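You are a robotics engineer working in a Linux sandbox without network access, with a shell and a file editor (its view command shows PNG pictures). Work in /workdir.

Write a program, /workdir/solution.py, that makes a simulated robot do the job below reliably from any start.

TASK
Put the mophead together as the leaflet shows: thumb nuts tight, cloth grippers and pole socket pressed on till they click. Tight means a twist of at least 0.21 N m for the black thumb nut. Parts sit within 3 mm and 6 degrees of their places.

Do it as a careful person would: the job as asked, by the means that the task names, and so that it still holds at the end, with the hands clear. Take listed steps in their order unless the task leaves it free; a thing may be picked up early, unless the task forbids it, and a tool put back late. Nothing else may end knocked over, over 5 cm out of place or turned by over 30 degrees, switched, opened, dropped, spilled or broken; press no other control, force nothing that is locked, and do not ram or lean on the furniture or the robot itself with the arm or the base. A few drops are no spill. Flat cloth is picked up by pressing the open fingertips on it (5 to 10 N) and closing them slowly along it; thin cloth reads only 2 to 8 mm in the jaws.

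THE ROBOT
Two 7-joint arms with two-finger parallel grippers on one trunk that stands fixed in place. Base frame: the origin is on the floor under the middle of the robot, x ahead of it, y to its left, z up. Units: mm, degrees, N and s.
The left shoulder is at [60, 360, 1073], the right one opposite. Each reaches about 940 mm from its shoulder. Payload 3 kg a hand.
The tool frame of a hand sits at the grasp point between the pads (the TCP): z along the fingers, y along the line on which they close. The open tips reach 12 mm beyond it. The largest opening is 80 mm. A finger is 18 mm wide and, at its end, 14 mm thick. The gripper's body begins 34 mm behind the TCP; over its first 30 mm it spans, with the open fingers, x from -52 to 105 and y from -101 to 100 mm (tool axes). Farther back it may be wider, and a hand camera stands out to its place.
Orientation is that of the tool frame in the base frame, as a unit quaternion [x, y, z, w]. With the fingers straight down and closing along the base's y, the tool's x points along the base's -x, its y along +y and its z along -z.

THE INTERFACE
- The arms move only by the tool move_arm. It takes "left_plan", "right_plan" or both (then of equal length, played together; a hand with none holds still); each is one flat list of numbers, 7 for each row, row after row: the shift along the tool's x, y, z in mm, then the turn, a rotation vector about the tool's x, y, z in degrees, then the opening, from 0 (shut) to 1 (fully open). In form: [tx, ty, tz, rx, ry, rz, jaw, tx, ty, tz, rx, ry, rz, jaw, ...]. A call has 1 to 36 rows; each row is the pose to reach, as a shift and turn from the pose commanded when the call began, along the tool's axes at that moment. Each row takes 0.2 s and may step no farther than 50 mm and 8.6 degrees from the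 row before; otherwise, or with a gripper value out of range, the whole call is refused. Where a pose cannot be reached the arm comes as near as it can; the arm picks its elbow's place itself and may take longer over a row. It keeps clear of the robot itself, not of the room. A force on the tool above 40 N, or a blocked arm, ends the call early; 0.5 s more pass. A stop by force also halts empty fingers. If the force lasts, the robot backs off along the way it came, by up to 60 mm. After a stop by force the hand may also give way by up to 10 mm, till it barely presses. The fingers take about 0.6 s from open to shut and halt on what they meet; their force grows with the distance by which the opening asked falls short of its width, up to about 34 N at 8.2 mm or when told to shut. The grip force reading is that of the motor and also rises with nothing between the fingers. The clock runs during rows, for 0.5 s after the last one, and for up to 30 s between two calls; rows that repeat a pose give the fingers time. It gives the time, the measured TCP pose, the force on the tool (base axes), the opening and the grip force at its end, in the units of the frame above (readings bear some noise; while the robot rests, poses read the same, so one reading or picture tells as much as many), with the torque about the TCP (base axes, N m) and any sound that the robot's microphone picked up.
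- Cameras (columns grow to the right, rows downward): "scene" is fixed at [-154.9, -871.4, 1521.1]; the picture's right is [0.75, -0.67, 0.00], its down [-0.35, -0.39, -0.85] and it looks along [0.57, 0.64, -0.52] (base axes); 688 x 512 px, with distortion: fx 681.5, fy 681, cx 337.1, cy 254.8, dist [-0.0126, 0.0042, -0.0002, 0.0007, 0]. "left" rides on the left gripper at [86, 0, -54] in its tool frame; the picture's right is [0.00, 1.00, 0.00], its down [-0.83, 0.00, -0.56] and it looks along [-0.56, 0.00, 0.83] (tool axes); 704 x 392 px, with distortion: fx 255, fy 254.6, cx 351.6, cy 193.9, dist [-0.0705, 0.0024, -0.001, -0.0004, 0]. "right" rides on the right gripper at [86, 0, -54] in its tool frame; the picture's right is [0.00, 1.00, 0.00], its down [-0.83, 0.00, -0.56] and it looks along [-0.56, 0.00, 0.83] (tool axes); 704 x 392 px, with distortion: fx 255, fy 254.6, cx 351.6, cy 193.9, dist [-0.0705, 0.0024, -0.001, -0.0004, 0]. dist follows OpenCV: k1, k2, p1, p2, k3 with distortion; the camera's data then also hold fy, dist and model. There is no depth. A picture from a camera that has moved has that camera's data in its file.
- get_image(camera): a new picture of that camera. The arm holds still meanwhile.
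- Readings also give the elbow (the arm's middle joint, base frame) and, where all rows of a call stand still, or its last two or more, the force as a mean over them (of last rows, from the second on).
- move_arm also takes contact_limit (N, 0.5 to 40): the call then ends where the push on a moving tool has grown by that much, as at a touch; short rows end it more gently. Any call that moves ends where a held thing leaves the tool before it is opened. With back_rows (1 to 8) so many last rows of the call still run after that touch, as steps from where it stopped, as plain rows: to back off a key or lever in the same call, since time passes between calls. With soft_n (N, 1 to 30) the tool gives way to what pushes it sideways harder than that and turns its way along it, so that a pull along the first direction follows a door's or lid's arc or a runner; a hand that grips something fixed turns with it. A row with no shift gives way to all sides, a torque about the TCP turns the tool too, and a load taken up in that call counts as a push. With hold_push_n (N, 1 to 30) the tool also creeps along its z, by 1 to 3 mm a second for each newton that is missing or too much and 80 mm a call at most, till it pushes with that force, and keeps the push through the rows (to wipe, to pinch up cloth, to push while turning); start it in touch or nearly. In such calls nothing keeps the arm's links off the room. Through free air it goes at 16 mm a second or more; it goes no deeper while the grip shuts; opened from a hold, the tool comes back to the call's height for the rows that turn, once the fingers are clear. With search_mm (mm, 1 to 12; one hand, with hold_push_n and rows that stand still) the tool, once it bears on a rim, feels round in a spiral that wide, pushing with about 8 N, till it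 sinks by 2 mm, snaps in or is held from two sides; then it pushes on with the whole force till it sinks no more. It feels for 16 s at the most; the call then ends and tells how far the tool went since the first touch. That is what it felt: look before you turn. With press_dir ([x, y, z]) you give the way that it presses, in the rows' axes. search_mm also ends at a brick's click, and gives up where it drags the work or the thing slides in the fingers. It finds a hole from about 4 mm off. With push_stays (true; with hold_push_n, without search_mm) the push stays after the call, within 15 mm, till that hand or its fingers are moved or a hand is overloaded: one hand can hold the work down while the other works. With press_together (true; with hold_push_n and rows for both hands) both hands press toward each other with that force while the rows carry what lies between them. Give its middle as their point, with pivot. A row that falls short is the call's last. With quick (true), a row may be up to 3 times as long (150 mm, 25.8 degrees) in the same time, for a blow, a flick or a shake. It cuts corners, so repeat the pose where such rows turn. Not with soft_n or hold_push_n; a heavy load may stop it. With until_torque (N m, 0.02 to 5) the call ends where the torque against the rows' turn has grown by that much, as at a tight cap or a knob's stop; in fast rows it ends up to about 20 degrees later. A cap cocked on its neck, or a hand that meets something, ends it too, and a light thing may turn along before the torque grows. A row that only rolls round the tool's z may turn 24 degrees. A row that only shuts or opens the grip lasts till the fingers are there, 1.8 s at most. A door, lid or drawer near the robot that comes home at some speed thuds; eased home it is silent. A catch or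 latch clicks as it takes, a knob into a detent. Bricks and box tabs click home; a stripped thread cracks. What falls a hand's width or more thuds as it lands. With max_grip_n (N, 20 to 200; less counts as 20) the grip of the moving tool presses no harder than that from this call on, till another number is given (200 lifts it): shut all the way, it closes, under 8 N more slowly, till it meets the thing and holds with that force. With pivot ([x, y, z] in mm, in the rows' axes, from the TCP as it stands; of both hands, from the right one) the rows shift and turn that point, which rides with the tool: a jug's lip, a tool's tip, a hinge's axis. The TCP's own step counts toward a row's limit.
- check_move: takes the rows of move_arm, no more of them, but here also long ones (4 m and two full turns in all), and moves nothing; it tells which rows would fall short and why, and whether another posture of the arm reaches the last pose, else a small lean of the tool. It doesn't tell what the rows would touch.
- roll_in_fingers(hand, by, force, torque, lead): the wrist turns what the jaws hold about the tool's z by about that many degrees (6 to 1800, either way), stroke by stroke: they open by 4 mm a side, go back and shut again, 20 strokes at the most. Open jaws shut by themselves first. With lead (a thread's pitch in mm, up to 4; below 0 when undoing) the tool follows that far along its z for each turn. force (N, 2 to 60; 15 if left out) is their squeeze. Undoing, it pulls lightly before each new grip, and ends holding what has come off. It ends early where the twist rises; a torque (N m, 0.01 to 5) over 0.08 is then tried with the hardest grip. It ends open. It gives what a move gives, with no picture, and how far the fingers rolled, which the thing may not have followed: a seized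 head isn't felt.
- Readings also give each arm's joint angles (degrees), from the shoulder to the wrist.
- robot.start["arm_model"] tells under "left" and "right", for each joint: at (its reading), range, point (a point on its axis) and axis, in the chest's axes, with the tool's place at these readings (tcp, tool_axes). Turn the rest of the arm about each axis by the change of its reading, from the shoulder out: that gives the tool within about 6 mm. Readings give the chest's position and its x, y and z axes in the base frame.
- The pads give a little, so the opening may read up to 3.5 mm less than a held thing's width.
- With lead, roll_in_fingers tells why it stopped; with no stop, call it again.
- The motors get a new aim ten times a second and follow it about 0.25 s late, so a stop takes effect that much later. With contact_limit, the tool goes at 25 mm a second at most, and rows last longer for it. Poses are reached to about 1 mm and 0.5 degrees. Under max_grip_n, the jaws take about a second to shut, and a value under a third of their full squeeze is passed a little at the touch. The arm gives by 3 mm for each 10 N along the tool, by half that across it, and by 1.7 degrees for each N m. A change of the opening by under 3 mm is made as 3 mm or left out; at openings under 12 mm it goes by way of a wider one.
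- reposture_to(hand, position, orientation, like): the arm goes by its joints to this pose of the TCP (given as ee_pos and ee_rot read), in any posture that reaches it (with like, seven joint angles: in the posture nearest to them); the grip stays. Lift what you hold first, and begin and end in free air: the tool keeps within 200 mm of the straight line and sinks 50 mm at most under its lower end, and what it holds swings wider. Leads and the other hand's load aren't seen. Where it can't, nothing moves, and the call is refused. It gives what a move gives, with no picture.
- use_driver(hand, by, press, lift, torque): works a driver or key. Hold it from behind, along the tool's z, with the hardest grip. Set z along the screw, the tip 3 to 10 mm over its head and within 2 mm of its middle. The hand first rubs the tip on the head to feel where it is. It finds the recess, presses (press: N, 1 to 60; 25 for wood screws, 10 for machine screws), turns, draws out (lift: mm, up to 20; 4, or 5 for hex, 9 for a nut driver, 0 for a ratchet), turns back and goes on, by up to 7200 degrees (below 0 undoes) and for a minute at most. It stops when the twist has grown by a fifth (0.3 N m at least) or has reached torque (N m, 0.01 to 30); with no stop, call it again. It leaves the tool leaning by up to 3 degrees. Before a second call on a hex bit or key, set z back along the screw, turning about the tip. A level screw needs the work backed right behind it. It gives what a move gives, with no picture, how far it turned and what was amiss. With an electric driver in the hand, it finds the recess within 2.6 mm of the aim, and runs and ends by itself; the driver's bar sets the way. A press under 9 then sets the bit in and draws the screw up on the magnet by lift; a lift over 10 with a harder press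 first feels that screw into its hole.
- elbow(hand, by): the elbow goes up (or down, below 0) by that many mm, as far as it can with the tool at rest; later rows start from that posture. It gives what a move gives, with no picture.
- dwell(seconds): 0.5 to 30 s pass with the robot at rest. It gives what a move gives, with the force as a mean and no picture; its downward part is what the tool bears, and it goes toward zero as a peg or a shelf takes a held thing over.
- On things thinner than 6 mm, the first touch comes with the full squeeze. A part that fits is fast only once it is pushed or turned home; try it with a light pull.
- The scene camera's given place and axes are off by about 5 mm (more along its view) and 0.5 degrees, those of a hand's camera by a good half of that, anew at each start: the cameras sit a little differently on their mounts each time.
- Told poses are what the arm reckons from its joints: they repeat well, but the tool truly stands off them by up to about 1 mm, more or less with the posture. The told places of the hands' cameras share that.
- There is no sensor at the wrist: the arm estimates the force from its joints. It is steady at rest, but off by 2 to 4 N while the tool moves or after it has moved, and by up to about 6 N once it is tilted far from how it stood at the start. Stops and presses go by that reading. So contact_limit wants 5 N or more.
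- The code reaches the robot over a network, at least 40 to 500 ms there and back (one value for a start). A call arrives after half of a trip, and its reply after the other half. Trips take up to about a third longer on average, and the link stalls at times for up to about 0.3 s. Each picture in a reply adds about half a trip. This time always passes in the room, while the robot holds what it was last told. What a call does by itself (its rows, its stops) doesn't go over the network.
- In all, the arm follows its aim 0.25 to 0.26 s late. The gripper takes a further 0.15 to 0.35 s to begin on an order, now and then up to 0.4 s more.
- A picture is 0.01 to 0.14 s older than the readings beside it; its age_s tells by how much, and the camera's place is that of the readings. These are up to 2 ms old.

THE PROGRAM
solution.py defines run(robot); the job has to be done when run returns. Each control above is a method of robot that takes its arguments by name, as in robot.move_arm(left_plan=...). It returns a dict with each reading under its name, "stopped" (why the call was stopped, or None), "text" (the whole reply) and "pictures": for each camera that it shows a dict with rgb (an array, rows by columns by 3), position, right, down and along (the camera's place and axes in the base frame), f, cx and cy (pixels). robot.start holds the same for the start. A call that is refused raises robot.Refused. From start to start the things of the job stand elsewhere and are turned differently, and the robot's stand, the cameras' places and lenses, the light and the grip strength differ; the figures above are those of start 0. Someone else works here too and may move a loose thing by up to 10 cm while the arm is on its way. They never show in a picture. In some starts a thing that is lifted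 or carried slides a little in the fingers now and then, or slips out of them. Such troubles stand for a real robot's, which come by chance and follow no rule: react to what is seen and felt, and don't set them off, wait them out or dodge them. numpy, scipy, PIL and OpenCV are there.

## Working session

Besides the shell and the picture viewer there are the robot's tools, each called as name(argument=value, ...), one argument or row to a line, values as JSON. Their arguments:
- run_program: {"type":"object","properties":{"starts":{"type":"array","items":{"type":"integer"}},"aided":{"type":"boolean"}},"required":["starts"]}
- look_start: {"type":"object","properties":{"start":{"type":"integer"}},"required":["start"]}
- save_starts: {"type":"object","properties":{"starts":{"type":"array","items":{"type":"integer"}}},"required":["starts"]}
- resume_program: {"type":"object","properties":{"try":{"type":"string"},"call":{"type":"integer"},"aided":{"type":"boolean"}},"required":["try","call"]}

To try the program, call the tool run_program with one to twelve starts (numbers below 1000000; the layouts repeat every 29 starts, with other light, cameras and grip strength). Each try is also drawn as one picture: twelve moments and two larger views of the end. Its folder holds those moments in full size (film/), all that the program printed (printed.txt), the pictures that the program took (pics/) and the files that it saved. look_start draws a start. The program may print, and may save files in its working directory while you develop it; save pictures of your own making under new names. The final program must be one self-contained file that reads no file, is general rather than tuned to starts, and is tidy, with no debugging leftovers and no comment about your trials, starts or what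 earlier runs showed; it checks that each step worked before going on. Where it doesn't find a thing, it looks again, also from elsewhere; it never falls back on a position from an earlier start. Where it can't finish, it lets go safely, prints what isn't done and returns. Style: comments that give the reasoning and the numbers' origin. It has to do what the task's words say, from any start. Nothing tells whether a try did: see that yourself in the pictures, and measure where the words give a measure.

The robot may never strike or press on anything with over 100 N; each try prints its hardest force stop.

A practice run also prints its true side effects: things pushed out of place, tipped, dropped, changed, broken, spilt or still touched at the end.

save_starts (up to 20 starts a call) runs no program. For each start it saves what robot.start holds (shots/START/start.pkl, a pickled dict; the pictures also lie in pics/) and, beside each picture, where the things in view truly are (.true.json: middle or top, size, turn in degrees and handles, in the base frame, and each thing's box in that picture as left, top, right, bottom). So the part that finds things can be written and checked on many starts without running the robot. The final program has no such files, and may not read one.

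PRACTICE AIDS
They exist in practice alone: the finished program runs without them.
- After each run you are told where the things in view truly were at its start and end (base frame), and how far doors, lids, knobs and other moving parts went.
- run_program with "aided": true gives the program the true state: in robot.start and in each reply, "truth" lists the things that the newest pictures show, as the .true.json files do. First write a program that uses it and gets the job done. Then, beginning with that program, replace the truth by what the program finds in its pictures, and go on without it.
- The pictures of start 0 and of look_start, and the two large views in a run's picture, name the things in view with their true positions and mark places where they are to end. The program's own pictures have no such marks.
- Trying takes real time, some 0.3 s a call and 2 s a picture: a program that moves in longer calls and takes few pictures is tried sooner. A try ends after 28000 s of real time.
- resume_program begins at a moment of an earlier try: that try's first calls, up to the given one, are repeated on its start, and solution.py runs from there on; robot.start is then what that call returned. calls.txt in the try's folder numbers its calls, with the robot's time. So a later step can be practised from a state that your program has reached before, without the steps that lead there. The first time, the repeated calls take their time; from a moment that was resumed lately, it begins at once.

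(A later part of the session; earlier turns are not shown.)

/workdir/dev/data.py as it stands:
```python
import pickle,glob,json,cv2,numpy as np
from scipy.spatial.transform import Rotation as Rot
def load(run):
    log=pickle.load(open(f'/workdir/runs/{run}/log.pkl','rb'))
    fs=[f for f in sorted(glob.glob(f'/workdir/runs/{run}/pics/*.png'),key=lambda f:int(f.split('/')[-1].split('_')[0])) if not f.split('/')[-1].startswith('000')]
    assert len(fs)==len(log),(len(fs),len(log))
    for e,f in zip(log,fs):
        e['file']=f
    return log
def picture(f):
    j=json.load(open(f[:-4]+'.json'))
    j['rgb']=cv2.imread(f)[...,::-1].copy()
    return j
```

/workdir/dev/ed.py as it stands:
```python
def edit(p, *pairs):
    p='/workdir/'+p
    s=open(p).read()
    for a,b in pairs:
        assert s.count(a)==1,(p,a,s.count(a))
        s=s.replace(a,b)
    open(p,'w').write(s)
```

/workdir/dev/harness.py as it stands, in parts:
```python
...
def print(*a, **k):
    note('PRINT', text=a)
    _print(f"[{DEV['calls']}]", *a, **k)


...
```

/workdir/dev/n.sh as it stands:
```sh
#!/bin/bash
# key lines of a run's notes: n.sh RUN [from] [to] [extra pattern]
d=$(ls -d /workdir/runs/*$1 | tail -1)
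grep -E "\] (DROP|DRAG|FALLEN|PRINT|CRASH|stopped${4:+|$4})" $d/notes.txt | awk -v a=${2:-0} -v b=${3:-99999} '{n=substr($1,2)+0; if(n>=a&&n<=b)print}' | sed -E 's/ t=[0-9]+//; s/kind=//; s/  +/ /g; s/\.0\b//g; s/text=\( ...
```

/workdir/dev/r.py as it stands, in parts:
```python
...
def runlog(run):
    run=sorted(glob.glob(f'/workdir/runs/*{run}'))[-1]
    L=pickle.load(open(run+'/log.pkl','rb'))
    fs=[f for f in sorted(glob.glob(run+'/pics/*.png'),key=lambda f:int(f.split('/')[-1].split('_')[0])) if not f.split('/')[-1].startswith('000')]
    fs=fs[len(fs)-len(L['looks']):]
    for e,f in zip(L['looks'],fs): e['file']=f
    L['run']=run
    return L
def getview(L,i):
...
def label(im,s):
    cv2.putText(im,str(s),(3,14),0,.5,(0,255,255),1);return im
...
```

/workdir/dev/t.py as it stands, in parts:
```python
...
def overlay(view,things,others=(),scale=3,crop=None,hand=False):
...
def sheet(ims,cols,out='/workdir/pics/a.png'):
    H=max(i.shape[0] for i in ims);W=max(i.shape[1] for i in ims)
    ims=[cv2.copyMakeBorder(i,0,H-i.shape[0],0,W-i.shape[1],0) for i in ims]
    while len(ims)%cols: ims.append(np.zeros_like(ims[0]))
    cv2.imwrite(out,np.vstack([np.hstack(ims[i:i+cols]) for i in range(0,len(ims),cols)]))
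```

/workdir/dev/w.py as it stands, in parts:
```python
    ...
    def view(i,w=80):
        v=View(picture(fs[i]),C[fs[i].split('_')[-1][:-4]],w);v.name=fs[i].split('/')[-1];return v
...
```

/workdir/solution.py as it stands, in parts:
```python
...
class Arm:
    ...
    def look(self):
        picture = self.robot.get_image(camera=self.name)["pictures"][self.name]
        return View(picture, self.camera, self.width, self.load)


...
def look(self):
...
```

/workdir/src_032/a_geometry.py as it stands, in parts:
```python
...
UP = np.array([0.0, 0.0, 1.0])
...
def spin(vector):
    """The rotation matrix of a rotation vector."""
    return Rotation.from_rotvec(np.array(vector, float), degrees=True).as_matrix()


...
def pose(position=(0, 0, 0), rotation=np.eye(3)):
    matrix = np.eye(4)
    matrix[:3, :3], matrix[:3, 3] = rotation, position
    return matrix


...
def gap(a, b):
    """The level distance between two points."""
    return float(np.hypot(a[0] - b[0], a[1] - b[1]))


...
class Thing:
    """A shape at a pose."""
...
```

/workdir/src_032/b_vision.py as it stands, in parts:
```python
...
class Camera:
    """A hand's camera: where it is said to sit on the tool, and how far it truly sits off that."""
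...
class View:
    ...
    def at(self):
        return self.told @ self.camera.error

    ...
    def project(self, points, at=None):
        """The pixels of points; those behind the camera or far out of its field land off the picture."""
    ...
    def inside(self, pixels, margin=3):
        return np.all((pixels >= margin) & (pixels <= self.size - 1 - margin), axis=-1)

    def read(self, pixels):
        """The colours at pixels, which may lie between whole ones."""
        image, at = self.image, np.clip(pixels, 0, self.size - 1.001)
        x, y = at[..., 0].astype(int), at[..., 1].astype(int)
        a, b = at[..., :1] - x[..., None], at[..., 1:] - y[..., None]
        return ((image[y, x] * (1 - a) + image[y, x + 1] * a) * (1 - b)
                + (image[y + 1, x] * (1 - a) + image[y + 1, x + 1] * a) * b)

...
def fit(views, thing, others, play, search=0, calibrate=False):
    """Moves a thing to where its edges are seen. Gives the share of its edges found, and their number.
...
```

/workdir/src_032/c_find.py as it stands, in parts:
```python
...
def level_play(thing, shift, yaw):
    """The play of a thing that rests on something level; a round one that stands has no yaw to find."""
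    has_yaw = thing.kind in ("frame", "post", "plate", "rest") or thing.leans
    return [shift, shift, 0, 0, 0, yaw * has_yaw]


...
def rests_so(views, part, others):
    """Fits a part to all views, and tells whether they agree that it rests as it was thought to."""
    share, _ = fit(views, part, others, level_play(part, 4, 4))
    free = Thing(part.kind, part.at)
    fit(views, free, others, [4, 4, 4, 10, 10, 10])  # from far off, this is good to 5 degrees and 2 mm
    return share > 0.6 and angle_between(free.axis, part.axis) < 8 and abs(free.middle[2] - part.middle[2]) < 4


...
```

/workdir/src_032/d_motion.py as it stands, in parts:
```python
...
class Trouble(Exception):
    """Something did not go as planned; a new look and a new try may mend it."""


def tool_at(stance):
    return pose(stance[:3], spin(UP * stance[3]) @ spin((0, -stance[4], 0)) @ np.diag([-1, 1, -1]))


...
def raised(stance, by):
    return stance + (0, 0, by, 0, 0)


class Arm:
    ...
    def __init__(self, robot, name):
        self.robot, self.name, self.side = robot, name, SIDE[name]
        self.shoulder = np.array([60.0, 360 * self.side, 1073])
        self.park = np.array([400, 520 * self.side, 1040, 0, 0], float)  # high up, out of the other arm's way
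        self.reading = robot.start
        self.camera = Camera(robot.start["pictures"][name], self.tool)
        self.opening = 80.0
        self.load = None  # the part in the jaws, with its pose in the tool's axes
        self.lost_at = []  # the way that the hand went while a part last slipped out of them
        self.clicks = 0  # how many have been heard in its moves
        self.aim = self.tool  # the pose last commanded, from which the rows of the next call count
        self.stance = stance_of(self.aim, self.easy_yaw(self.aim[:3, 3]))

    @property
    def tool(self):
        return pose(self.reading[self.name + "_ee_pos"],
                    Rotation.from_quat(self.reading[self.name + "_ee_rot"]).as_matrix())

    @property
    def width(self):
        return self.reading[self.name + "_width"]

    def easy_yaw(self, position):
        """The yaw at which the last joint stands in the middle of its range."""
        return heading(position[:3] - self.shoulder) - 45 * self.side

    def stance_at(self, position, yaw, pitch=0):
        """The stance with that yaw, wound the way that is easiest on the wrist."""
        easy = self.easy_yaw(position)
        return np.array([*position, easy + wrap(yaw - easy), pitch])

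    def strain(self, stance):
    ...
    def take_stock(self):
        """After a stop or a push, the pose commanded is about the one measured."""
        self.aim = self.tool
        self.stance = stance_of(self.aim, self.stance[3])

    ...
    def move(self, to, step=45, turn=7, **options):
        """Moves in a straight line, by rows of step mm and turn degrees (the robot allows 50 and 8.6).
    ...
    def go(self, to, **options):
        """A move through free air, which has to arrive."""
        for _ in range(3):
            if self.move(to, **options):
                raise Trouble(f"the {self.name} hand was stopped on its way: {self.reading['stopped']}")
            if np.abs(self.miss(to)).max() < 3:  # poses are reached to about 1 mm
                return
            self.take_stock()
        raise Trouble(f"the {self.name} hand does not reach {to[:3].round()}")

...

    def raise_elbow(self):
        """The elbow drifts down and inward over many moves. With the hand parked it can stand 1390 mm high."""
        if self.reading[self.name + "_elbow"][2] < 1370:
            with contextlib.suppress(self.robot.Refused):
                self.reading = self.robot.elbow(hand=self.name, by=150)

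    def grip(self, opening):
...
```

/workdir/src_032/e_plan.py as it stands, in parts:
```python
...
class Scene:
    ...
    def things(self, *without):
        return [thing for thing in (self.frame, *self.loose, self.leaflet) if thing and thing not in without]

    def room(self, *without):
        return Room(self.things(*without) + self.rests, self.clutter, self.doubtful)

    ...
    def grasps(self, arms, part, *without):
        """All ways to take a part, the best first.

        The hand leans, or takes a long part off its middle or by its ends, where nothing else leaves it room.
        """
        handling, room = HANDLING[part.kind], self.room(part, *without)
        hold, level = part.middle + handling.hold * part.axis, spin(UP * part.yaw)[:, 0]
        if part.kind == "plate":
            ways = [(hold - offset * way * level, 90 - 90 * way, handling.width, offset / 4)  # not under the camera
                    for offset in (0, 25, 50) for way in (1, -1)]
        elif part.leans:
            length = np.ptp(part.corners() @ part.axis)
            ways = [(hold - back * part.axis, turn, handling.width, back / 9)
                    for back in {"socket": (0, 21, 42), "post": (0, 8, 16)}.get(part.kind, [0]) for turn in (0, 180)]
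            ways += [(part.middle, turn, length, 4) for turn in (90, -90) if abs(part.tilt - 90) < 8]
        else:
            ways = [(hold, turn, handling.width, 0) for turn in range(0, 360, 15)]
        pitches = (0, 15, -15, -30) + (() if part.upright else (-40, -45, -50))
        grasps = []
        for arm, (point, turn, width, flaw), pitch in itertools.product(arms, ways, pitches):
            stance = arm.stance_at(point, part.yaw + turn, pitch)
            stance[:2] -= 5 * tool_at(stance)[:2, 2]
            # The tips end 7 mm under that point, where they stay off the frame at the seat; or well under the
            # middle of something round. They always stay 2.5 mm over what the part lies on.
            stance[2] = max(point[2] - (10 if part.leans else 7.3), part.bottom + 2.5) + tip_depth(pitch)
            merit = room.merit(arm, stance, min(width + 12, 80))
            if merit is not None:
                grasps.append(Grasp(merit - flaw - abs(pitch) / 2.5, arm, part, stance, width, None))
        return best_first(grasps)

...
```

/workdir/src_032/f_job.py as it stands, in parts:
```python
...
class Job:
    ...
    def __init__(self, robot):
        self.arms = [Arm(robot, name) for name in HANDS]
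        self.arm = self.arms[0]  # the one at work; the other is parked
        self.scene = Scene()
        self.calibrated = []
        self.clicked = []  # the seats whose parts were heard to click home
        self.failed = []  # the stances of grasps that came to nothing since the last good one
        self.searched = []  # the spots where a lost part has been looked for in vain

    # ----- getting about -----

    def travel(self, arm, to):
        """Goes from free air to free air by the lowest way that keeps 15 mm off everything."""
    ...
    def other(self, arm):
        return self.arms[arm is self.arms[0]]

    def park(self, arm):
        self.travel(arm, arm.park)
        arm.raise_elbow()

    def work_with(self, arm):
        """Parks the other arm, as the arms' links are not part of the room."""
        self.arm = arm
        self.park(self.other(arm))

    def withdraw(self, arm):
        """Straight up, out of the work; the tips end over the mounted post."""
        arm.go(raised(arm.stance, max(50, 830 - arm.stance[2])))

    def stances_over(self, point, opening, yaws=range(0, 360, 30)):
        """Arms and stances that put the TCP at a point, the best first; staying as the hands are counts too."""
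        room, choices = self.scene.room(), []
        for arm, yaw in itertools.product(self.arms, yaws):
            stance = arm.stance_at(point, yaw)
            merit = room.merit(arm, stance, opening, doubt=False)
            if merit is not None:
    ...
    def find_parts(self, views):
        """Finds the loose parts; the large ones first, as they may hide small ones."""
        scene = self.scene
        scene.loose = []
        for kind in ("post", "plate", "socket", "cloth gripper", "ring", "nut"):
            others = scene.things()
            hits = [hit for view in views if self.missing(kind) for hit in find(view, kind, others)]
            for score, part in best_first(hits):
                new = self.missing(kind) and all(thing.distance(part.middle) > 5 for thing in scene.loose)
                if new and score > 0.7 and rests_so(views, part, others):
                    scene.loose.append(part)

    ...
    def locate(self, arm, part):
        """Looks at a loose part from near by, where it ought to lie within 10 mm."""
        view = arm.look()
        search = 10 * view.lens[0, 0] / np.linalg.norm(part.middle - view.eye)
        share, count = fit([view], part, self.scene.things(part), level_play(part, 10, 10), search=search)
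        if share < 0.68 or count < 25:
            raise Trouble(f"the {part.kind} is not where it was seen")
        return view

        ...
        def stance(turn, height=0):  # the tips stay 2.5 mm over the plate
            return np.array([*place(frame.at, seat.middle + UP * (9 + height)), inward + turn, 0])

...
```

```bash
cd /workdir; cat dev/t.py; cat > /tmp/brass.py <<'EOF'
exec(open('/workdir/dev/r.py').read())
import sys
circle = np.array([(np.cos(a), np.sin(a), 0) for a in np.radians(np.arange(0, 360, 30))])
def brass(view, c):
    top = np.array(c)+UP*6
    best=[]
    # robust to 2 mm of offset
    return view.read(view.project(top+circle*3.5))[:,1].mean()-view.read(view.project(top+circle*10))[:,1].mean()
runs=sorted(glob.glob('/workdir/runs/026_*'))+sorted(glob.glob('/workdir/runs/032_*'))+sorted(glob.glob('/workdir/runs/025_*'))
for run in runs:
    try: L=runlog(run.split('/')[-1])
    except Exception as e: continue
    idx=[i for i,e in enumerate(L['looks']) if e['by'][-1]=='survey']
    if '032' not in run: idx=idx[:6]
    else: idx=idx[:6]+idx[-6:]
    for grp in (idx[:6],idx[6:]):
        out={}
        for i in grp:
            v=getview(L,i)
            for t in v.e['truth']:
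                if t['name']=='black thumb nut' and t['centre'][2]<750:
                    th=Thing('nut',pose(t['centre']))
                    if not v.inside(v.project(th.middle),15): continue
                    sh,n=fit([v],th,[],level_play(th,5,5),search=5)
                    if sh<.6: continue
                    out.setdefault((tuple(np.round(t['centre'][:2])),round(t.get('tilt',0))),[]).append(round(float(brass(v,th.middle)),2))
        for k,vv in out.items(): print(run[-12:],k[1],vv)
EOF
python /tmp/brass.py 2>&1 | cut -c1-120 | head -90
```

```text
import sys,glob,time
sys.path.insert(0,'/workdir/dev')
from data import *
for _f in sorted(glob.glob('/workdir/src/[a-f]_*.py')): exec(compile(open(_f).read(),_f,'exec'))
np.set_printoptions(precision=2,suppress=True,linewidth=200)
NAMES={'mop frame':'frame','swivel post':'post','keeper plate':'plate','yellow marker ring':'ring','pole socket':'socket','black thumb nut':'nut','cloth gripper':'cloth gripper'}
def true_thing(t):
    k=NAMES[t['name']];c=np.array(t['centre'],float);R=spin(UP*t['yaw'])
    if k=='frame': c[2]=740
    if k=='socket' and t['tilt']>45: R=R@spin([0,90,0])
    return Thing(k,pose(c,R))
def cameras(s):
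    d=pickle.load(open(f'/workdir/shots/{s%29}/start.pkl','rb'))
    return {h:Camera(d['pictures'][h],pose(d[h+'_ee_pos'],Rotation.from_quat(d[h+'_ee_rot']).as_matrix())) for h in HANDS}
def dataset(run,s):
    L=load(run);C=cameras(s);T={}
    for e in L:
        e['view']=View(picture(e['file']),C[e['hand']],e['width'])
        for t in e['truth']: T[(t['name'],tuple(t['centre']))]=t
    return L,C,[true_thing(t) for t in T.values() if t['name'] in NAMES],list(T.values())
def show(I):
    l,b=I[...,0],I[...,1]/5
    return np.clip(np.dstack([l+b,l,l-b])*170,0,255).astype(np.uint8)
def overlay(view,things,others=(),scale=3,crop=None,hand=False):
    im=show(view.image)
    im=cv2.resize(im,None,fx=scale,fy=scale,interpolation=cv2.INTER_CUBIC)
    P=[]
    for t in things:
        e=Edges(view,t,[o for o in [*things,*others] if o is not t])
        if not len(e.points): continue
        q,w=e.match(1.5);P.append(e.pixels)
        for p,ww in zip(e.pixels,w): cv2.circle(im,tuple(int(round(x)) for x in (p+.5)*scale-.5),1,(0,255,0) if ww>0 else (0,0,255),-1)
    if hand:
        eye=place(np.linalg.inv(view.tool),view.eye)
        for so in view.hand.solids:
            for p in view.project(place(view.tool,so.seen_edges(eye,1.)[0])): cv2.circle(im,tuple(int(round(x)) for x in (p+.5)*scale-.5),1,(255,0,255),-1)
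    if crop=='auto' and P:
        P=np.concatenate(P);c=((P.min(0)+P.max(0))/2).astype(int);h=60
        c=np.clip(c,h,view.size-h);crop=(c[0]-h,c[1]-h,c[0]+h,c[1]+h)
    if crop is not None and crop!='auto': im=im[crop[1]*scale:crop[3]*scale,crop[0]*scale:crop[2]*scale]
    return np.ascontiguousarray(im[::-1,::-1])
def sheet(ims,cols,out='/workdir/pics/a.png'):
    H=max(i.shape[0] for i in ims);W=max(i.shape[1] for i in ims)
    ims=[cv2.copyMakeBorder(i,0,H-i.shape[0],0,W-i.shape[1],0) for i in ims]
    while len(ims)%cols: ims.append(np.zeros_like(ims[0]))
    cv2.imwrite(out,np.vstack([np.hstack(ims[i:i+cols]) for i in range(0,len(ims),cols)]))
s/026_start0 0 [-0.8, -0.72]
s/026_start0 0 [-0.55, -1.29]
s/026_start1 0 [-0.95, -0.89, -0.21]
s/026_start1 0 [-1.25, -1.47, -0.21]
/026_start10 0 [-0.61, -0.53, -1.45, -1.03, -0.72, -1.2]
/026_start10 0 [-0.49, -0.39, -0.76, -0.69]
/026_start12 0 [-0.64, -0.84, -1.58, -0.58, -1.18]
/026_start12 0 [-0.71, -0.71]
/026_start16 0 [-0.75, -0.58, -0.79, -0.97, -1.26, -1.23]
/026_start16 0 [-0.57, -0.68, -0.24, -0.62, -0.89]
/026_start17 0 [-0.66, -0.84]
/026_start17 0 [-0.24, -0.53, -0.7]
/026_start19 0 [-0.73, -1.39, -0.98, -1.25]
/026_start19 0 [-0.69, -0.58, -0.58, -1.24, -1.05]
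/026_start20 0 [-0.91, -0.82]
/026_start20 0 [-0.69, -0.72, -1.67, -1.27]
/026_start21 0 [-0.66, -1.08, -0.69, -0.92]
/026_start21 0 [-0.49, -0.46, -0.68, -0.66]
/026_start22 0 [-0.63, -1.35]
/026_start22 0 [-1.43, -0.83, -0.16]
s/026_start8 0 [-1.3, -1.22, -0.26]
s/026_start8 0 [-1.18, -1.17, -0.3]
s/026_start9 0 [-0.47, -0.71, -0.22, -0.56, -1.2]
s/026_start9 0 [-0.56, -1.38]
32_start2003 0 [-0.78, -1.04, -0.77]
32_start2003 0 [-0.8, -0.92]
32_start2024 0 [-1.44, -1.14, -0.17]
32_start2024 0 [-0.77, -0.6, -0.66, -0.78, -1.05, -1.06]
32_start2024 180 [-0.14, -0.17]
32_start2026 0 [-0.57, -0.65, -0.87, -0.72]
32_start2026 0 [-0.36, -0.29, -0.56, -0.66]
32_start2026 0 [-0.55, -0.62, -0.87, -0.75]
32_start2026 0 [-0.34, -0.29, -0.55, -0.6]
32_start2028 0 [-0.72, -0.58, -1.1, -1.19, -0.94, -1.35]
32_start2028 0 [-0.45, -0.45, -0.63, -0.59]
s/025_start1 0 [-0.95, -0.83, -0.15]
s/025_start1 0 [-1.24, -1.5, -0.21]
/025_start13 0 [-0.66, -0.67, -1.49, -1.04, -1.32]
/025_start13 0 [-0.6, -1.11]
/025_start14 0 [-1.34, -1.05, -0.11]
/025_start14 0 [-0.5, -0.41, -0.84, -0.8]
/025_start15 0 [-0.7, -0.55, -0.77, -1.08, -1.3, -1.39]
/025_start15 0 [-0.64, -0.68, -0.43, -0.35, -0.64, -0.68]
/025_start18 0 [-1.0, -0.83, -0.19]
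/025_start18 0 [-0.67, -0.56, -1.12, -1.19, -1.13, -1.43]
s/025_start2 0 [-0.77, -1.21, -0.77]
s/025_start2 0 [-0.76, -0.89, -0.17]
```

```bash
cd /workdir; cat > /tmp/brass2.py <<'EOF'
exec(open('/workdir/dev/r.py').read())
circle = np.array([(np.cos(a), np.sin(a), 0) for a in np.radians(np.arange(0, 360, 30))])
def brass(view, c):
    top = np.array(c)+UP*6
    return view.read(view.project(top+circle*3.5))[:,1].mean()-view.read(view.project(top+circle*10))[:,1].mean()
ims=[]
for run in ['032_start2024','032_start2028','032_start2003']:
    L=runlog(run);seen=set()
    for i,e in enumerate(L['looks']):
        for t in e['truth']:
            if t['name']=='black thumb nut' and t.get('tilt',0)>170:
                key=(tuple(np.round(t['centre'][:2])),tuple(np.round(e['tool'][:3,3]/10)))
                if key in seen: continue
                seen.add(key)
                v=getview(L,i)
                th=Thing('nut',pose(t['centre']))
                if not v.inside(v.project(th.middle),15): continue
                sh,n=fit([v],th,v.things[:1],level_play(th,5,5),search=5)
                t2=Thing('nut',pose(t['centre'],spin((180,0,0))))
                s2,n2=fit([v],t2,v.things[:1],level_play(t2,5,5),search=5)
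                print(run,i,e['by'][-1],np.round(t['centre']),'dist',round(np.linalg.norm(v.eye-th.middle)),'up',round(sh,2),n,'flip',round(s2,2),n2,'brass',round(brass(v,th.middle),2))
                if len(ims)<15: ims.append(label(overlay(v,[t2],v.things[:1],scale=2,crop='auto'),i))
sheet(ims,5)
EOF
python /tmp/brass2.py 2>&1 | cut -c1-150
```

```text
032_start2024 122 survey [381.  38. 746.] dist 361 up 0.85 31 flip 0.88 31 brass -0.2
032_start2024 123 survey [381.  38. 746.] dist 379 up 0.78 29 flip 0.85 29 brass -0.16
032_start2024 125 survey [381.  38. 746.] dist 583 up 0.59 26 flip 0.9 19 brass -0.01
032_start2024 129 put [381.  38. 746.] dist 180 up 0.5 105 flip 0.88 62 brass -0.24
032_start2024 130 put [381.  38. 746.] dist 161 up 0.52 117 flip 0.92 70 brass -0.18
032_start2024 131 inspect [381.  38. 746.] dist 199 up 0.52 95 flip 0.97 57 brass -0.16
032_start2024 132 touch_down [381.  38. 746.] dist 293 up 0.33 49 flip 0.47 38 brass -0.05
032_start2024 133 tighten [381.  38. 746.] dist 209 up 0.56 90 flip 1.0 54 brass -0.13
032_start2024 134 move [381.  38. 746.] dist 218 up 0.0 0 flip 0.0 0 brass 0.05
032_start2024 137 locate [381.  38. 746.] dist 157 up 0.48 118 flip 0.88 71 brass -0.18
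032_start2024 158 locate [381.  38. 746.] dist 139 up 0.33 134 flip 0.62 80 brass -0.15
```

View /workdir/pics/a.png

```text
read_image /workdir/pics/a.png failed: ret.returncode=1, ret.stderr=b'convert: the picture is 7040x2352 pixels; each side may be at most 4096\n'
```

```bash
cd /workdir; sed -i "s/if len(ims)<15: ims/if len(ims)<15 and n2>10: ims/" /tmp/brass2.py; python /tmp/brass2.py >/dev/null 2>&1; python -c "
import cv2;print(cv2.imread('/workdir/pics/a.png').shape)"; dev/n.sh 032_start2028 | tail -30; dev/n.sh 032_start2028 0 9999 locate | tail -12
```

```text
(480, 1200, 3)
[424] FALLEN plate looks=[99, 100, 101] spot=[508.2 39.6 763.7] score=0.94 at=[517.1 34.7 761.6] tilt=15.88 true=([517, 35, 762], 16)
[438] touch by=['fetch', 'set_down', 'lower'] hand=left z=748.05 force=[-1.4, -0.2, -1] stopped=True w=41.50 went=[]
[451] DROP plate at=[550.9 -32.1 857.1 39.9 0.4] rim=-18.85
[453] PRINT the plate slipped out of the right hand.',)
[484] FALLEN plate looks=[110, 111, 112] spot=[522.2 -33.5 762.6] score=0.87 at=[526.7 -29.1 760.1] tilt=18.17 true=([527, -29, 760], 18)
[486] DRAG plate at=[526.7 -29.1 760.1] tilt=18.17 stance=[526.7 -29.1 779.1 -57.3 0. ] shift=[-115.5 59.7 0. ]
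[490] touch by=['make_room', 'drag', 'lower'] hand=left z=780.80 force=[-1.2, -0.1, 0.2] stopped=True w=0.00 went=[]
[524] FALLEN plate looks=[120, 121, 122] spot=[433.2 19.1 759.4] score=0.94 at=[430.4 10.3 744. ] tilt=0.00 true=([431, 10, 744], 0)
[545] touch by=['mount', 'put', 'lower'] hand=left z=772.79 force=[-1.3, 0.1, -0.5] stopped=True w=41.30 went=[]
[561] DROP nut at=[651.8 -53. 834.7 -15.3 0.1] rim=18.19
[563] PRINT the nut slipped out of the right hand.',)
[588] FALLEN nut looks=[135, 136, 137] spot=[738. -52.3 757.3] score=0.90 at=[735.9 -52.1 754.1] tilt=90.00 true=([736, -52, 754], 90)
[610] touch by=['mount', 'put', 'lower'] hand=left z=792.60 force=[-1.7, 0.2, -0.6] stopped=True w=26.90 went=[]
[611] touch by=['mount', 'put', 'bear_down'] hand=left z=789.00 force=[-4.9, 4.1, 9.4] stopped=False w=26.90 went=[]
[624] touch by=['hold_frame', 'touch_down', 'lower'] hand=left z=769.20 force=[-0.8, 1.9, -1] stopped=True w=0.00 went=[]
[625] touch by=['tighten', 'hold_frame', 'bear_down'] hand=left z=769.00 force=[-6.2, 4.4, 14.8] stopped=False w=0.00 went=[]
[762] PRINT the nut is not where it was seen.',)
[789] FALLEN nut looks=[155, 156, 157] spot=[737.4 -51.5 756.6] score=0.85 at=[735.4 -51.6 754.2] tilt=90.00 true=([736, -52, 754], 90)
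[792] PRINT the nut is not where it was seen.',)
[817] FALLEN nut looks=[165, 166, 167] spot=[737.8 -52.4 757.3] score=0.92 at=[735.7 -52.3 754.2] tilt=90.00 true=([736, -52, 754], 90)
[824] PRINT the nut is not where it was seen.',)
[851] FALLEN nut looks=[175, 176, 177] spot=[737.6 -51.2 756.6] score=0.92 at=[735.6 -52. 754.2] tilt=90.00 true=([736, -52, 754], 90)
[853] DRAG nut at=[735.6 -52. 754.2] tilt=90.00 stance=[735.6 -52. 780.7 2.1 0. ] shift=[-30. -1.1 0. ]
[857] touch by=['make_room', 'drag', 'lower'] hand=right z=778.80 force=[-2.6, -0.7, 0.4] stopped=True w=0.00 went=[]
[876] PRINT the nut is not where it was seen.',)
[895] PRINT the nut is not where it was seen.',)
[917] PRINT the nut is not where it was seen.',)
[935] DRAG nut at=[725.8 -54.1 746. ] tilt=0.00 stance=[725.8 -54.1 764.4 2.1 0. ] shift=[-28.5 9.2 0. ]
[937] PRINT the nut is not where it was seen.',)
[939] PRINT text=('Not done: nut, ring, socket',)
[855] locate nut look=178 share=0.99 n=88 at=[735.4 -52.1 754.2] moved=[-0.1 -0.1 0. ] err=[-0.6 -0.1 0.2]
[857] touch by=['make_room', 'drag', 'lower'] hand=right z=778.80 force=[-2.6, -0.7, 0.4] stopped=True w=0.00 went=[]
[876] locate nut look=185 share=0.46 n=127 at=[724.6 -54.1 746. ] moved=[-1.1 -0.2 0. ] err=None
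[876] PRINT the nut is not where it was seen.',)
[895] locate nut look=192 share=0.46 n=103 at=[725.4 -53.9 746. ] moved=[-0.3 0.3 0. ] err=None
[895] PRINT the nut is not where it was seen.',)
[917] locate nut look=199 share=0.48 n=107 at=[726.4 -53.9 746. ] moved=[0.8 0.2 0. ] err=None
[917] PRINT the nut is not where it was seen.',)
[935] DRAG nut at=[725.8 -54.1 746. ] tilt=0.00 stance=[725.8 -54.1 764.4 2.1 0. ] shift=[-28.5 9.2 0. ]
[937] locate nut look=206 share=0.50 n=112 at=[725.3 -53.5 746. ] moved=[-0.5 0.6 0. ] err=None
[937] PRINT the nut is not where it was seen.',)
[939] PRINT text=('Not done: nut, ring, socket',)
```

View /workdir/pics/a.png

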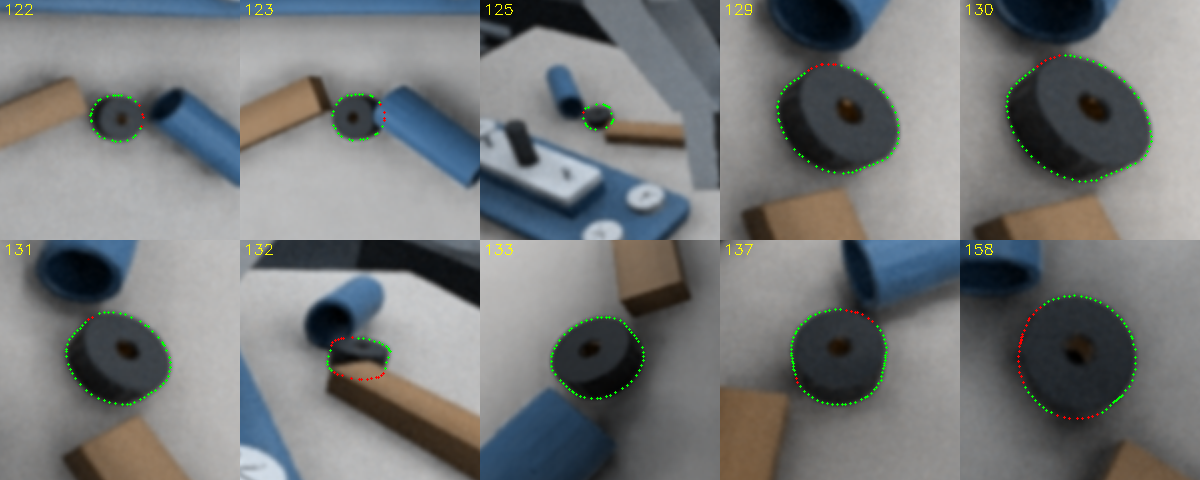

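```bash
cd /workdir; cat dev/calls.py; dev/n.sh 032_start2026 | tail -22; python - <<'EOF'
import pickle,numpy as np
L=pickle.load(open('/workdir/runs/032_start2026/log.pkl','rb'))
C=L['calls']
bad=[c['n'] for c in C if c['name']=='move_arm' and c['r'][c['hand']+'_joint angles'][5]<-10]
print(bad[:20])
for c in C:
    if bad[0]-4<=c['n']<=bad[0]+16 and c['name']!='get_image':
        h=c['hand'];r=c['r']
        print(c['n'],c['name'],c['by'][-3:],h,r.get(h+'_ee_pos'),r.get(h+'_joint angles'),(r.get('stopped') or '')[:40])
EOF
```

```text
import pickle,sys,glob,numpy as np
from scipy.spatial.transform import Rotation
np.set_printoptions(precision=1,suppress=True,linewidth=220)
run=sorted(glob.glob(f'/workdir/runs/*{sys.argv[1]}'))[-1]
L=pickle.load(open(run+'/log.pkl','rb'))
a,b=int(sys.argv[2]),int(sys.argv[3])
for c in L['calls']:
    if a<=c['n']<=b:
        r,h=c['r'],c['hand']
        if h+'_ee_pos' not in r: print(c['n'],c['name'],str(r)[:330]);continue
        R=Rotation.from_quat(r[h+'_ee_rot']).as_matrix();yaw=np.degrees(np.arctan2(R[1,1],R[0,1]))-90
        ah,_,up=Rotation.from_euler('z',-yaw,degrees=True).as_matrix()@R[:,2]
        print(c['n'],'/'.join(c['by'][-3:]),h[0],np.array(r[h+'_ee_pos']),f"yaw {yaw:.0f} p {np.degrees(np.arctan2(ah,-up)):.0f}",'F',np.array(r[h+'_ft_force']),'w',r[h+'_width'],
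              *([np.array(r[h+'_joint angles']).round().astype(int)] if 'j' in sys.argv[4:] else []),*([' '.join(c['text'])[:260]] if 't' in sys.argv[4:] else []),*[v for k,v in r.items() if 'out of reach' in k])
[95] DROP cloth gripper at=[512.5 49.5 845.3 -90. 0. ] rim=-7.70
[97] PRINT the cloth gripper slipped out of the left hand.',)
[122] FALLEN cloth gripper looks=[33, 34, 35] spot=[514.4 48.4 764.6] score=0.83 at=[514.3 46.7 762.1] tilt=0.00 true=([515, 47, 763], 0)
[139] touch by=['mount', 'put', 'lower'] hand=left z=756.42 force=[-0.8, -0.7, 1.1] stopped=True w=28.50 went=[]
[147] touch by=['press_home', 'touch_down', 'lower'] hand=left z=777.80 force=[0.1, -0.8, 1.7] stopped=True w=0.00 went=[]
[148] touch by=['mount', 'press_home', 'push'] hand=left z=776.40 force=[-10.3, 5.2, 27] stopped=False w=0.00 went=[]
[161] DROP cloth gripper at=[608. -83.8 831.6 15.1 0. ] rim=29.98
[163] PRINT the cloth gripper slipped out of the right hand.',)
[196] touch by=['mount', 'put', 'lower'] hand=right z=757.70 force=[-1.4, 0.4, -1.2] stopped=True w=28.20 went=[]
[206] touch by=['press_home', 'touch_down', 'lower'] hand=right z=777.60 force=[1, -0.2, -0.7] stopped=True w=0.00 went=[]
[207] touch by=['mount', 'press_home', 'push'] hand=right z=776.40 force=[-0.4, -0.7, 0.8] stopped=True w=0.00 went=[]
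[220] DROP post at=[533.6 64.5 884.1 -50.2 0.1] rim=3.39
[222] PRINT the post slipped out of the left hand.',)
[247] FALLEN post looks=[63, 64, 65] spot=[537.1 93.1 755.4] score=0.83 at=[540. 101.2 751.2] tilt=95.50 true=([540, 100, 752], 96)
[261] touch by=['fetch', 'set_down', 'lower'] hand=left z=771.00 force=[-0.8, -2.5, 2.6] stopped=True w=16.50 went=[]
[270] PRINT the left hand does not reach [ 400. 520. 1040.].',)
[279] PRINT the left hand does not reach [440. 220. 967.].',)
[288] PRINT the left hand does not reach [440. 220. 967.].',)
[297] PRINT the left hand does not reach [440. 220. 967.].',)
[306] PRINT the left hand does not reach [440. 220. 967.].',)
[315] PRINT the left hand does not reach [440. 220. 967.].',)
[327] PRINT text=('Not done: post, plate, nut, nut, ring, socket',)
[259, 260, 261, 262, 263, 268, 269, 270, 271, 272, 273, 274, 275, 276, 277, 278, 279, 280, 281, 282]
255 move_arm ['fetch', 'take', 'grip'] left [544.4, 118.1, 757.6] [-14.4, 41.3, 33.5, 124.2, 43.9, 27.1, 48.6] 
256 move_arm ['fetch', 'take', 'go'] left [543.9, 118.0, 819.8] [-15.9, 31.3, 35.2, 127.5, 44.7, 32.7, 52.5] 
257 check_move ['fetch', 'set_down', 'reaches'] left None None 
258 move_arm ['set_down', 'travel', 'go'] left [551.6, 128.6, 829.4] [5.9, 23.3, 17.8, 130.5, -20.2, 24.6, 41.7] 
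259 move_arm ['set_down', 'travel', 'go'] left [558.4, 140.0, 837.1] [-21.7, 42.7, 24.6, 122.0, -98.0, -26.8, 28.4] 
260 move_arm ['fetch', 'set_down', 'go'] left [557.9, 139.0, 807.8] [-28.0, 49.3, 30.5, 122.4, -95.0, -21.1, 19.4] 
261 move_arm ['fetch', 'set_down', 'lower'] left [558.7, 139.1, 789.7] [-29.6, 52.8, 31.7, 122.9, -89.9, -19.4, 11.5] stopped in row 8 (left hand): the force 
262 move_arm ['set_down', 'let_go', 'grip'] left [558.7, 139.1, 789.7] [-29.6, 52.8, 31.7, 122.9, -89.9, -19.4, 11.5] 
263 move_arm ['set_down', 'withdraw', 'go'] left [558.0, 139.2, 839.5] [-26.6, 44.2, 30.0, 121.5, -102.9, -23.4, 31.4] 
264 check_move ['fetch', 'reachable', 'reaches'] left None None 
265 check_move ['fetch', 'reachable', 'reaches'] left None None 
266 check_move ['fetch', 'reachable', 'reaches'] left None None 
267 check_move ['fetch', 'reachable', 'reaches'] left None None 
268 move_arm ['park', 'travel', 'go'] left [463.6, 366.8, 956.6] [30.0, 4.1, -42.4, 132.8, -152.8, -32.8, 118.7] 
269 move_arm ['park', 'travel', 'go'] left [462.2, 368.8, 957.9] [30.0, 3.7, -42.5, 132.9, -153.5, -32.8, 119.7] 
270 move_arm ['park', 'travel', 'go'] left [460.5, 371.6, 958.0] [30.3, 3.4, -43.2, 133.2, -153.7, -32.6, 119.8] 
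271 move_arm ['park', 'travel', 'go'] left [459.8, 372.8, 957.7] [30.2, 3.3, -43.2, 133.3, -153.8, -32.6, 119.7] 
272 move_arm ['park', 'travel', 'go'] left [458.6, 375.1, 957.6] [32.8, 3.2, -46.3, 133.6, -153.6, -32.5, 119.9] 
273 move_arm ['park', 'travel', 'go'] left [457.4, 377.2, 957.6] [34.8, 3.1, -48.6, 133.8, -153.5, -32.4, 119.9] 
274 move_arm ['park', 'travel', 'go'] left [455.2, 381.0, 957.9] [48.6, 3.7, -63.7, 134.5, -151.4, -32.8, 117.6] 
275 move_arm ['park', 'travel', 'go'] left [454.3, 383.0, 958.3] [48.8, 3.3, -63.9, 134.5, -152.3, -32.6, 118.7] 
```

```bash
cd /workdir; python - <<'EOF'
import pickle,numpy as np,glob
np.set_printoptions(precision=0,suppress=True,linewidth=200)
S=pickle.load(open('shots/0/start.pkl','rb'))
print([ (j['range']) for j in S['arm_model']['left']['joints']] if 'joints' in S['arm_model']['left'] else S['arm_model']['left'])
for run in sorted(glob.glob('runs/026_*')+glob.glob('runs/032_*')+glob.glob('runs/031_*')+glob.glob('runs/030_*')):
    L=pickle.load(open(run+'/log.pkl','rb'))
    out=run[5:]
    for h,s in (('left',1),('right',-1)):
        J=np.array([c['r'][h+'_joint angles'] for c in L['calls'] if h+'_joint angles' in c['r'] and c['hand']==h and c['by'][-2:] in (['withdraw','go'],) ])
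        P=np.array([c['r'][h+'_joint angles'] for c in L['calls'] if h+'_joint angles' in c['r'] and c['hand']==h and abs(c['r'][h+'_ee_pos'][1]-520*s)<5 ])
        if not len(J): continue
        out+=f" | {h[0]} j1 {np.abs(J[:,0]).max():.0f} j3 {np.abs(J[:,2]).max():.0f} j5 {np.abs(J[:,4]).max():.0f} j6 {J[:,5].min():.0f} park j1 {np.abs(P[:,0]).max():.0f} j3 {np.abs(P[:,2]).max():.0f} j5 {np.abs(P[:,4]).max():.0f}"
    print(out)
print(P[:3],P[-3:])
EOF
```

```text
{'at': [13.46, -12.58, 6.24, 137.03, 1.63, 55.55, 18.68], 'range': [[-164.0, 164.0], [-99.0, 99.0], [-164.0, 164.0], [6.0, 174.0], [-164.0, 164.0], [-33.0, 179.0], [-209.0, 119.0]], 'point': [[60.0, 360.0, 0.0], [60.0, 360.0, 0.0], [-6.9, 376.0, 308.4], [68.8, 348.7, 326.3], [412.2, 230.5, 176.7], [412.2, 230.5, 176.7], [495.5, 202.5, 69.6]], 'axis': [[0.0, 0.0, -1.0], [0.2327, 0.9725, 0.0], [0.2118, -0.0507, -0.976], [0.3345, 0.9421, 0.0237], [-0.781, 0.263, 0.5665], [0.3193, 0.9476, 0.0002], [0.0008, -0.0005, 1.0]], 'slides': [False, False, False, False, False, False, False], 'tcp': [495.4, 202.5, -30.4], 'tool_axes': [[-1.0, -0.0009, 0.0008], [-0.0009, 1.0, 0.0005], [-0.0008, 0.0005, -1.0]]}
026_start0 | l j1 55 j3 51 j5 65 j6 6 park j1 7 j3 31 j5 19 | r j1 21 j3 57 j5 44 j6 23 park j1 147 j3 127 j5 40
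026_start1 | l j1 45 j3 93 j5 135 j6 18 park j1 123 j3 117 j5 63 | r j1 96 j3 140 j5 35 j6 12 park j1 139 j3 122 j5 46
026_start10 | l j1 68 j3 32 j5 62 j6 27 park j1 25 j3 47 j5 32 | r j1 101 j3 128 j5 77 j6 24 park j1 68 j3 41 j5 27
026_start12 | l j1 31 j3 11 j5 9 j6 32 park j1 12 j3 22 j5 13 | r j1 64 j3 69 j5 25 j6 24 park j1 31 j3 14 j5 8
026_start16 | l j1 28 j3 58 j5 54 j6 18 park j1 54 j3 28 j5 17 | r j1 99 j3 134 j5 79 j6 16 park j1 72 j3 44 j5 29
026_start17 | l j1 101 j3 135 j5 137 j6 13 park j1 148 j3 128 j5 43 | r j1 119 j3 136 j5 78 j6 21 park j1 72 j3 44 j5 30
026_start19 | l j1 80 j3 113 j5 41 j6 15 park j1 71 j3 43 j5 30 | r j1 62 j3 70 j5 30 j6 16 park j1 60 j3 33 j5 20
026_start20 | l j1 30 j3 55 j5 26 j6 2 park j1 33 j3 24 j5 14 | r j1 28 j3 18 j5 17 j6 26 park j1 22 j3 18 j5 11
026_start21 | l j1 32 j3 33 j5 24 j6 17 park j1 44 j3 24 j5 14 | r j1 73 j3 70 j5 43 j6 24 park j1 67 j3 40 j5 26
026_start22 | l j1 51 j3 60 j5 51 j6 -4 park j1 32 j3 53 j5 38 | r j1 89 j3 137 j5 88 j6 10 park j1 146 j3 126 j5 49
026_start8 | l j1 37 j3 15 j5 13 j6 33 park j1 2 j3 26 j5 16 | r j1 107 j3 130 j5 52 j6 14 park j1 147 j3 126 j5 41
026_start9 | l j1 28 j3 24 j5 41 j6 17 park j1 20 j3 30 j5 18 | r j1 32 j3 59 j5 47 j6 -15 park j1 54 j3 28 j5 17
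030_start1039 | l j1 64 j3 108 j5 69 j6 48 park j1 147 j3 127 j5 52 | r j1 30 j3 52 j5 50 j6 16 park j1 141 j3 123 j5 46
031_start1043 | l j1 130 j3 103 j5 76 j6 31 park j1 41 j3 58 j5 48
032_start2003 | l j1 154 j3 158 j5 158 j6 -10 park j1 164 j3 140 j5 45 | r j1 98 j3 144 j5 64 j6 19 park j1 164 j3 141 j5 45
032_start2024 | l j1 92 j3 135 j5 56 j6 13 park j1 164 j3 141 j5 45 | r j1 122 j3 74 j5 57 j6 2 park j1 164 j3 141 j5 48
032_start2026 | l j1 46 j3 30 j5 103 j6 -23 park j1 32 j3 32 j5 20 | r j1 8 j3 50 j5 47 j6 24 park j1 61 j3 35 j5 22
032_start2028 | l j1 32 j3 64 j5 87 j6 21 park j1 163 j3 140 j5 41 | r j1 112 j3 133 j5 87 j6 20 park j1 163 j3 140 j5 45
[[-11. -29. -14. 152.  -8.  57. -18.]
 [-23. -29.  -2. 152.  -1.  56. -25.]
 [-26. -29.   0. 152.   1.  56. -26.]] [[-39. -29.  13. 152.   8.  57. -32.]
 [-41. -29.  15. 152.   9.  57. -32.]
 [-41. -29.  16. 152.   9.  57. -33.]]
```

```bash
cd /workdir; python - <<'EOF'
exec(open('/workdir/dev/ed.py').read())
edit('src/d_motion.py',
('''    """Something did not go as planned; a new look and a new try may mend it."""
''','''    """Something did not go as planned; a new look and a new try may mend it."""


class OutOfReach(Trouble):
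    """A hand stayed short of its goal without meeting anything: a joint is at the end of its range."""
'''),
('''        self.camera = Camera(robot.start["pictures"][name], self.tool)
''','''        self.first_joints = self.joints
        self.camera = Camera(robot.start["pictures"][name], self.tool)
'''),
('''    def easy_yaw(self, position):
''','''    @property
    def joints(self):
        return self.reading[self.name + "_joint angles"]

    @property
    def winding(self):
        """How far the joints that roll along the arm have drifted; 180 where the wrist is bent the wrong way."""
        return 180 if self.joints[5] < 0 else max(abs(self.joints[i] - self.first_joints[i]) for i in (0, 2, 4))

    def easy_yaw(self, position):
'''),
('''        raise Trouble(f"the {self.name} hand does not reach {to[:3].round()}")''',
 '''        raise OutOfReach(f"the {self.name} hand does not reach {to[:3].round()}")'''),
('''    def raise_elbow(self):
        """The elbow drifts down and inward over many moves. With the hand parked it can stand 1390 mm high."""
        if self.reading[self.name + "_elbow"][2] < 1370:
            with contextlib.suppress(self.robot.Refused):
                self.reading = self.robot.elbow(hand=self.name, by=150)
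''','''    def unwind(self):
        """Goes to the parking place by the joints, into the posture that it had at first. The hand may swing wide."""
        with contextlib.suppress(self.robot.Refused):
            self.reading = self.robot.reposture_to(
                hand=self.name, position=self.park[:3].tolist(), like=list(self.first_joints),
                orientation=Rotation.from_matrix(tool_at(self.park)[:3, :3]).as_quat().tolist())
            self.stance, self.aim = self.park, tool_at(self.park)
            if self.reading["stopped"]:
                self.take_stock()
'''))
edit('src/f_job.py',
('''    def park(self, arm):
        self.travel(arm, arm.park)
        arm.raise_elbow()

    def work_with(self, arm):
        """Parks the other arm, as the arms' links are not part of the room."""
        self.arm = arm
        self.park(self.other(arm))
''','''    def park(self, arm):
        """Takes an arm out of the way. Its posture drifts over many moves, so it is set right up there."""
        try:
            self.travel(arm, arm.park)
            if arm.winding > 40:
                arm.unwind()
        except OutOfReach:
            arm.move(raised(arm.stance, arm.park[2] - arm.stance[2]))
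            if arm.tool[2, 3] > 930:  # it sinks by up to 50 mm as it unwinds, and things stand up to 130 mm high
                arm.unwind()
        self.travel(arm, arm.park)

    def work_with(self, arm):
        """Parks the other arm, as the arms' links are not part of the room; and this one, if it is wound up."""
        self.arm = arm
        self.park(self.other(arm))
        if arm.winding > 100 and not arm.load:  # those joints turn 164 degrees either way
            self.park(arm)
'''),
('''        self.searched = []  # the spots where a lost part has been looked for in vain
''','''        self.searched = []  # the spots where a lost part has been looked for in vain
        self.misjudged = []  # those where a part did not look from near by as it had seemed from far off
'''),
('''        """Finds the loose parts; the large ones first, as they may hide small ones."""''',
 '''        """Finds the loose parts that are plain to see; the large ones first, as they may hide small ones."""'''),
('''                if new and score > 0.7 and rests_so(views, part, others):
''','''                plain = score > 0.7 and all(gap(at, part.middle) > 10 for at in self.misjudged)
                if new and plain and rests_so(views, part, others):
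'''),
('''        if share < 0.68 or count < 25:
            raise Trouble(f"the {part.kind} is not where it was seen")
''','''        # On its back, a nut still shows half of the edges of an upright one, and a cloth gripper up to 0.6.
        if share < (0.68 if part.upright and part.kind in ("nut", "cloth gripper") else 0.5) or count < 25:
            self.misjudged.append(part.middle)
            raise Trouble(f"the {part.kind} is not where it was seen")
'''))
edit('src/e_plan.py',
('''                    for offset in (0, 25, 50) for way in (1, -1)]
''','''                    for offset in (0, 25, 50) for way in (1, -1)
                    if abs(part.at[2, 1]) < 0.6]  # rolled by more than 37 degrees, it turns over between the jaws
'''))
EOF
grep -n "cloth gripper" src/*.py | head -20; awk 'length>120' src/*.py
```

```text
src/a_geometry.py:1:"""Puts the mophead together in the leaflet's order: four cloth grippers pressed into the frame, the swivel post,
src/a_geometry.py:177:    "cloth gripper": [drum(14.7, -1.7, 7.7, WHITE, bevel=(1.2, 0)), drum(10, -8, -1.7, WHITE)],
src/c_find.py:11:    "cloth gripper": [(UPRIGHT, 8, [0])],
src/c_find.py:20:TILTS = {"cloth gripper": (0, 58, 90, 180), "post": (0, 95.5), "plate": (0,), "nut": (0, 90, 180),
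src/c_find.py:22:MAIN_COLOUR = {"frame": BLUE, "cloth gripper": WHITE, "post": BLACK, "plate": WHITE, "nut": BLACK,
src/c_find.py:91:    """How much darker the middle of a cloth gripper's top is than its rim, where the star's rays end."""
src/c_find.py:120:            if kind == "cloth gripper" and star_depth(view, thing) < 0.08:
src/c_find.py:186:    slack = 10 if kind in ("cloth gripper", "nut", "ring") else 6  # a small part's tilt is harder to see
src/e_plan.py:11:HANDLING = {"cloth gripper": Handling(29, 7, 7, 1.5, 20), "post": Handling(18, 15, 14, 0, 18),
src/e_plan.py:16:SEATS = [*[Thing("cloth gripper", pose((*hole, 16))) for hole in HOLES],
src/f_job.py:151:        for kind in ("post", "plate", "socket", "cloth gripper", "ring", "nut"):
src/f_job.py:206:        # On its back, a nut still shows half of the edges of an upright one, and a cloth gripper up to 0.6.
src/f_job.py:207:        if share < (0.68 if part.upright and part.kind in ("nut", "cloth gripper") else 0.5) or count < 25:
src/f_job.py:445:        point = place(frame.at, (124 * end, 0, 14.7))  # on its top, between the cloth grippers and the rim
```

```bash
cd /workdir; cat > /tmp/flip.py <<'EOF'
exec(open('/workdir/dev/r.py').read())
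for run in sorted(glob.glob('/workdir/runs/0[12]*')+glob.glob('/workdir/runs/03*')):
    try: L=runlog(run.split('/')[-1])
    except Exception: continue
    n=0
    for i,e in enumerate(L['looks']):
        for t in e['truth']:
            if t['name']=='cloth gripper' and t.get('tilt',0)>170 and e['by'][-1] in('locate','search') and gap(t['centre'],e['tool'][:3,3])<40 and n<4:
                try: v=getview(L,i)
                except Exception: continue
                th=Thing('cloth gripper',pose(t['centre']))
                sh,c=fit([v],th,v.things[:1],level_play(th,10,10),search=20)
                print(run[-14:],i,e['by'][-1],round(sh,2),c);n+=1
EOF
timeout 500 python /tmp/flip.py 2>&1 | tail -20
```

```text
uns/024_start7 49 search 0.67 73
uns/024_start7 50 search 0.66 74
uns/024_start7 51 search 0.82 75
uns/024_start7 58 locate 1.0 78
ns/025_start13 28 search 0.77 75
ns/025_start13 29 search 0.71 77
ns/025_start13 30 search 0.78 69
ns/025_start13 50 search 0.63 71
ns/026_start17 60 search 0.75 72
ns/026_start17 61 search 0.84 69
ns/026_start17 62 search 0.85 75
ns/026_start17 69 locate 1.0 70
/032_start2024 33 search 0.66 74
/032_start2024 34 search 0.56 75
/032_start2024 35 search 0.68 73
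/032_start2024 42 locate 1.0 80
```

```bash
cd /workdir; python - <<'EOF'
exec(open('/workdir/dev/ed.py').read())
edit('src/f_job.py',
('''        view = arm.look()
        search = 10 * view.lens[0, 0] / np.linalg.norm(part.middle - view.eye)
''','''        view, seen_at = arm.look(), part.middle
        search = 10 * view.lens[0, 0] / np.linalg.norm(seen_at - view.eye)
'''),
('''        # On its back, a nut still shows half of the edges of an upright one, and a cloth gripper up to 0.6.
        if share < (0.68 if part.upright and part.kind in ("nut", "cloth gripper") else 0.5) or count < 25:
            self.misjudged.append(part.middle)
''','''        # A nut on its back shows half of an upright one's edges; a part on its side may show 0.6 of its own.
        if share < (0.68 if part.upright else 0.5) or count < 25:
            self.misjudged.append(seen_at)
'''))
EOF
./build.sh; cat dev/resume.py; cat dev/resume.py >> solution.py; echo "DONE, UPTO = 4, 5" >> solution.py; grep -n "^26[0-9]\|^25[0-9]" runs/032_start2026/calls.txt | cut -c1-100
```

```text
# ===== development: go on from a state with some steps done =====
def _run(self):
    steps = list(SEATS[DONE:UPTO])
    self.scene.mounted = list(SEATS[:DONE])
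    try:
        self.assemble(steps)
    finally:
        self.empty_hands(); self.clear_hands(); print('left', [s.kind for s in steps])
Job.run = _run
_drag = Job.drag
def drag(self, arm, part, stance, shift):
    note('DRAG', kind=part.kind, at=part.middle, tilt=part.tilt, stance=stance, shift=shift)
    return _drag(self, arm, part, stance, shift)
Job.drag = drag
TRIES = 4
_run0 = run
def run(robot):
    robot.start['pictures'] = {h: robot.get_image(camera=h)['pictures'][h] for h in HANDS}
    _run0(robot)
250:250 588.9 s move_arm
251:251 589.3 s get_image
252:252 590.9 s move_arm
253:253 595.1 s move_arm
254:254 596.5 s move_arm
255:255 598.1 s move_arm
256:256 599.7 s move_arm
257:257 600.5 s check_move
258:258 604.3 s move_arm
259:259 607.9 s move_arm
260:260 609.3 s move_arm
261:261 611.9 s move_arm
262:262 613.5 s move_arm
263:263 615.2 s move_arm
264:264 616.0 s check_move
265:265 616.5 s check_move
266:266 617.0 s check_move
267:267 617.6 s check_move
268:268 621.2 s move_arm
269:269 622.4 s move_arm
```

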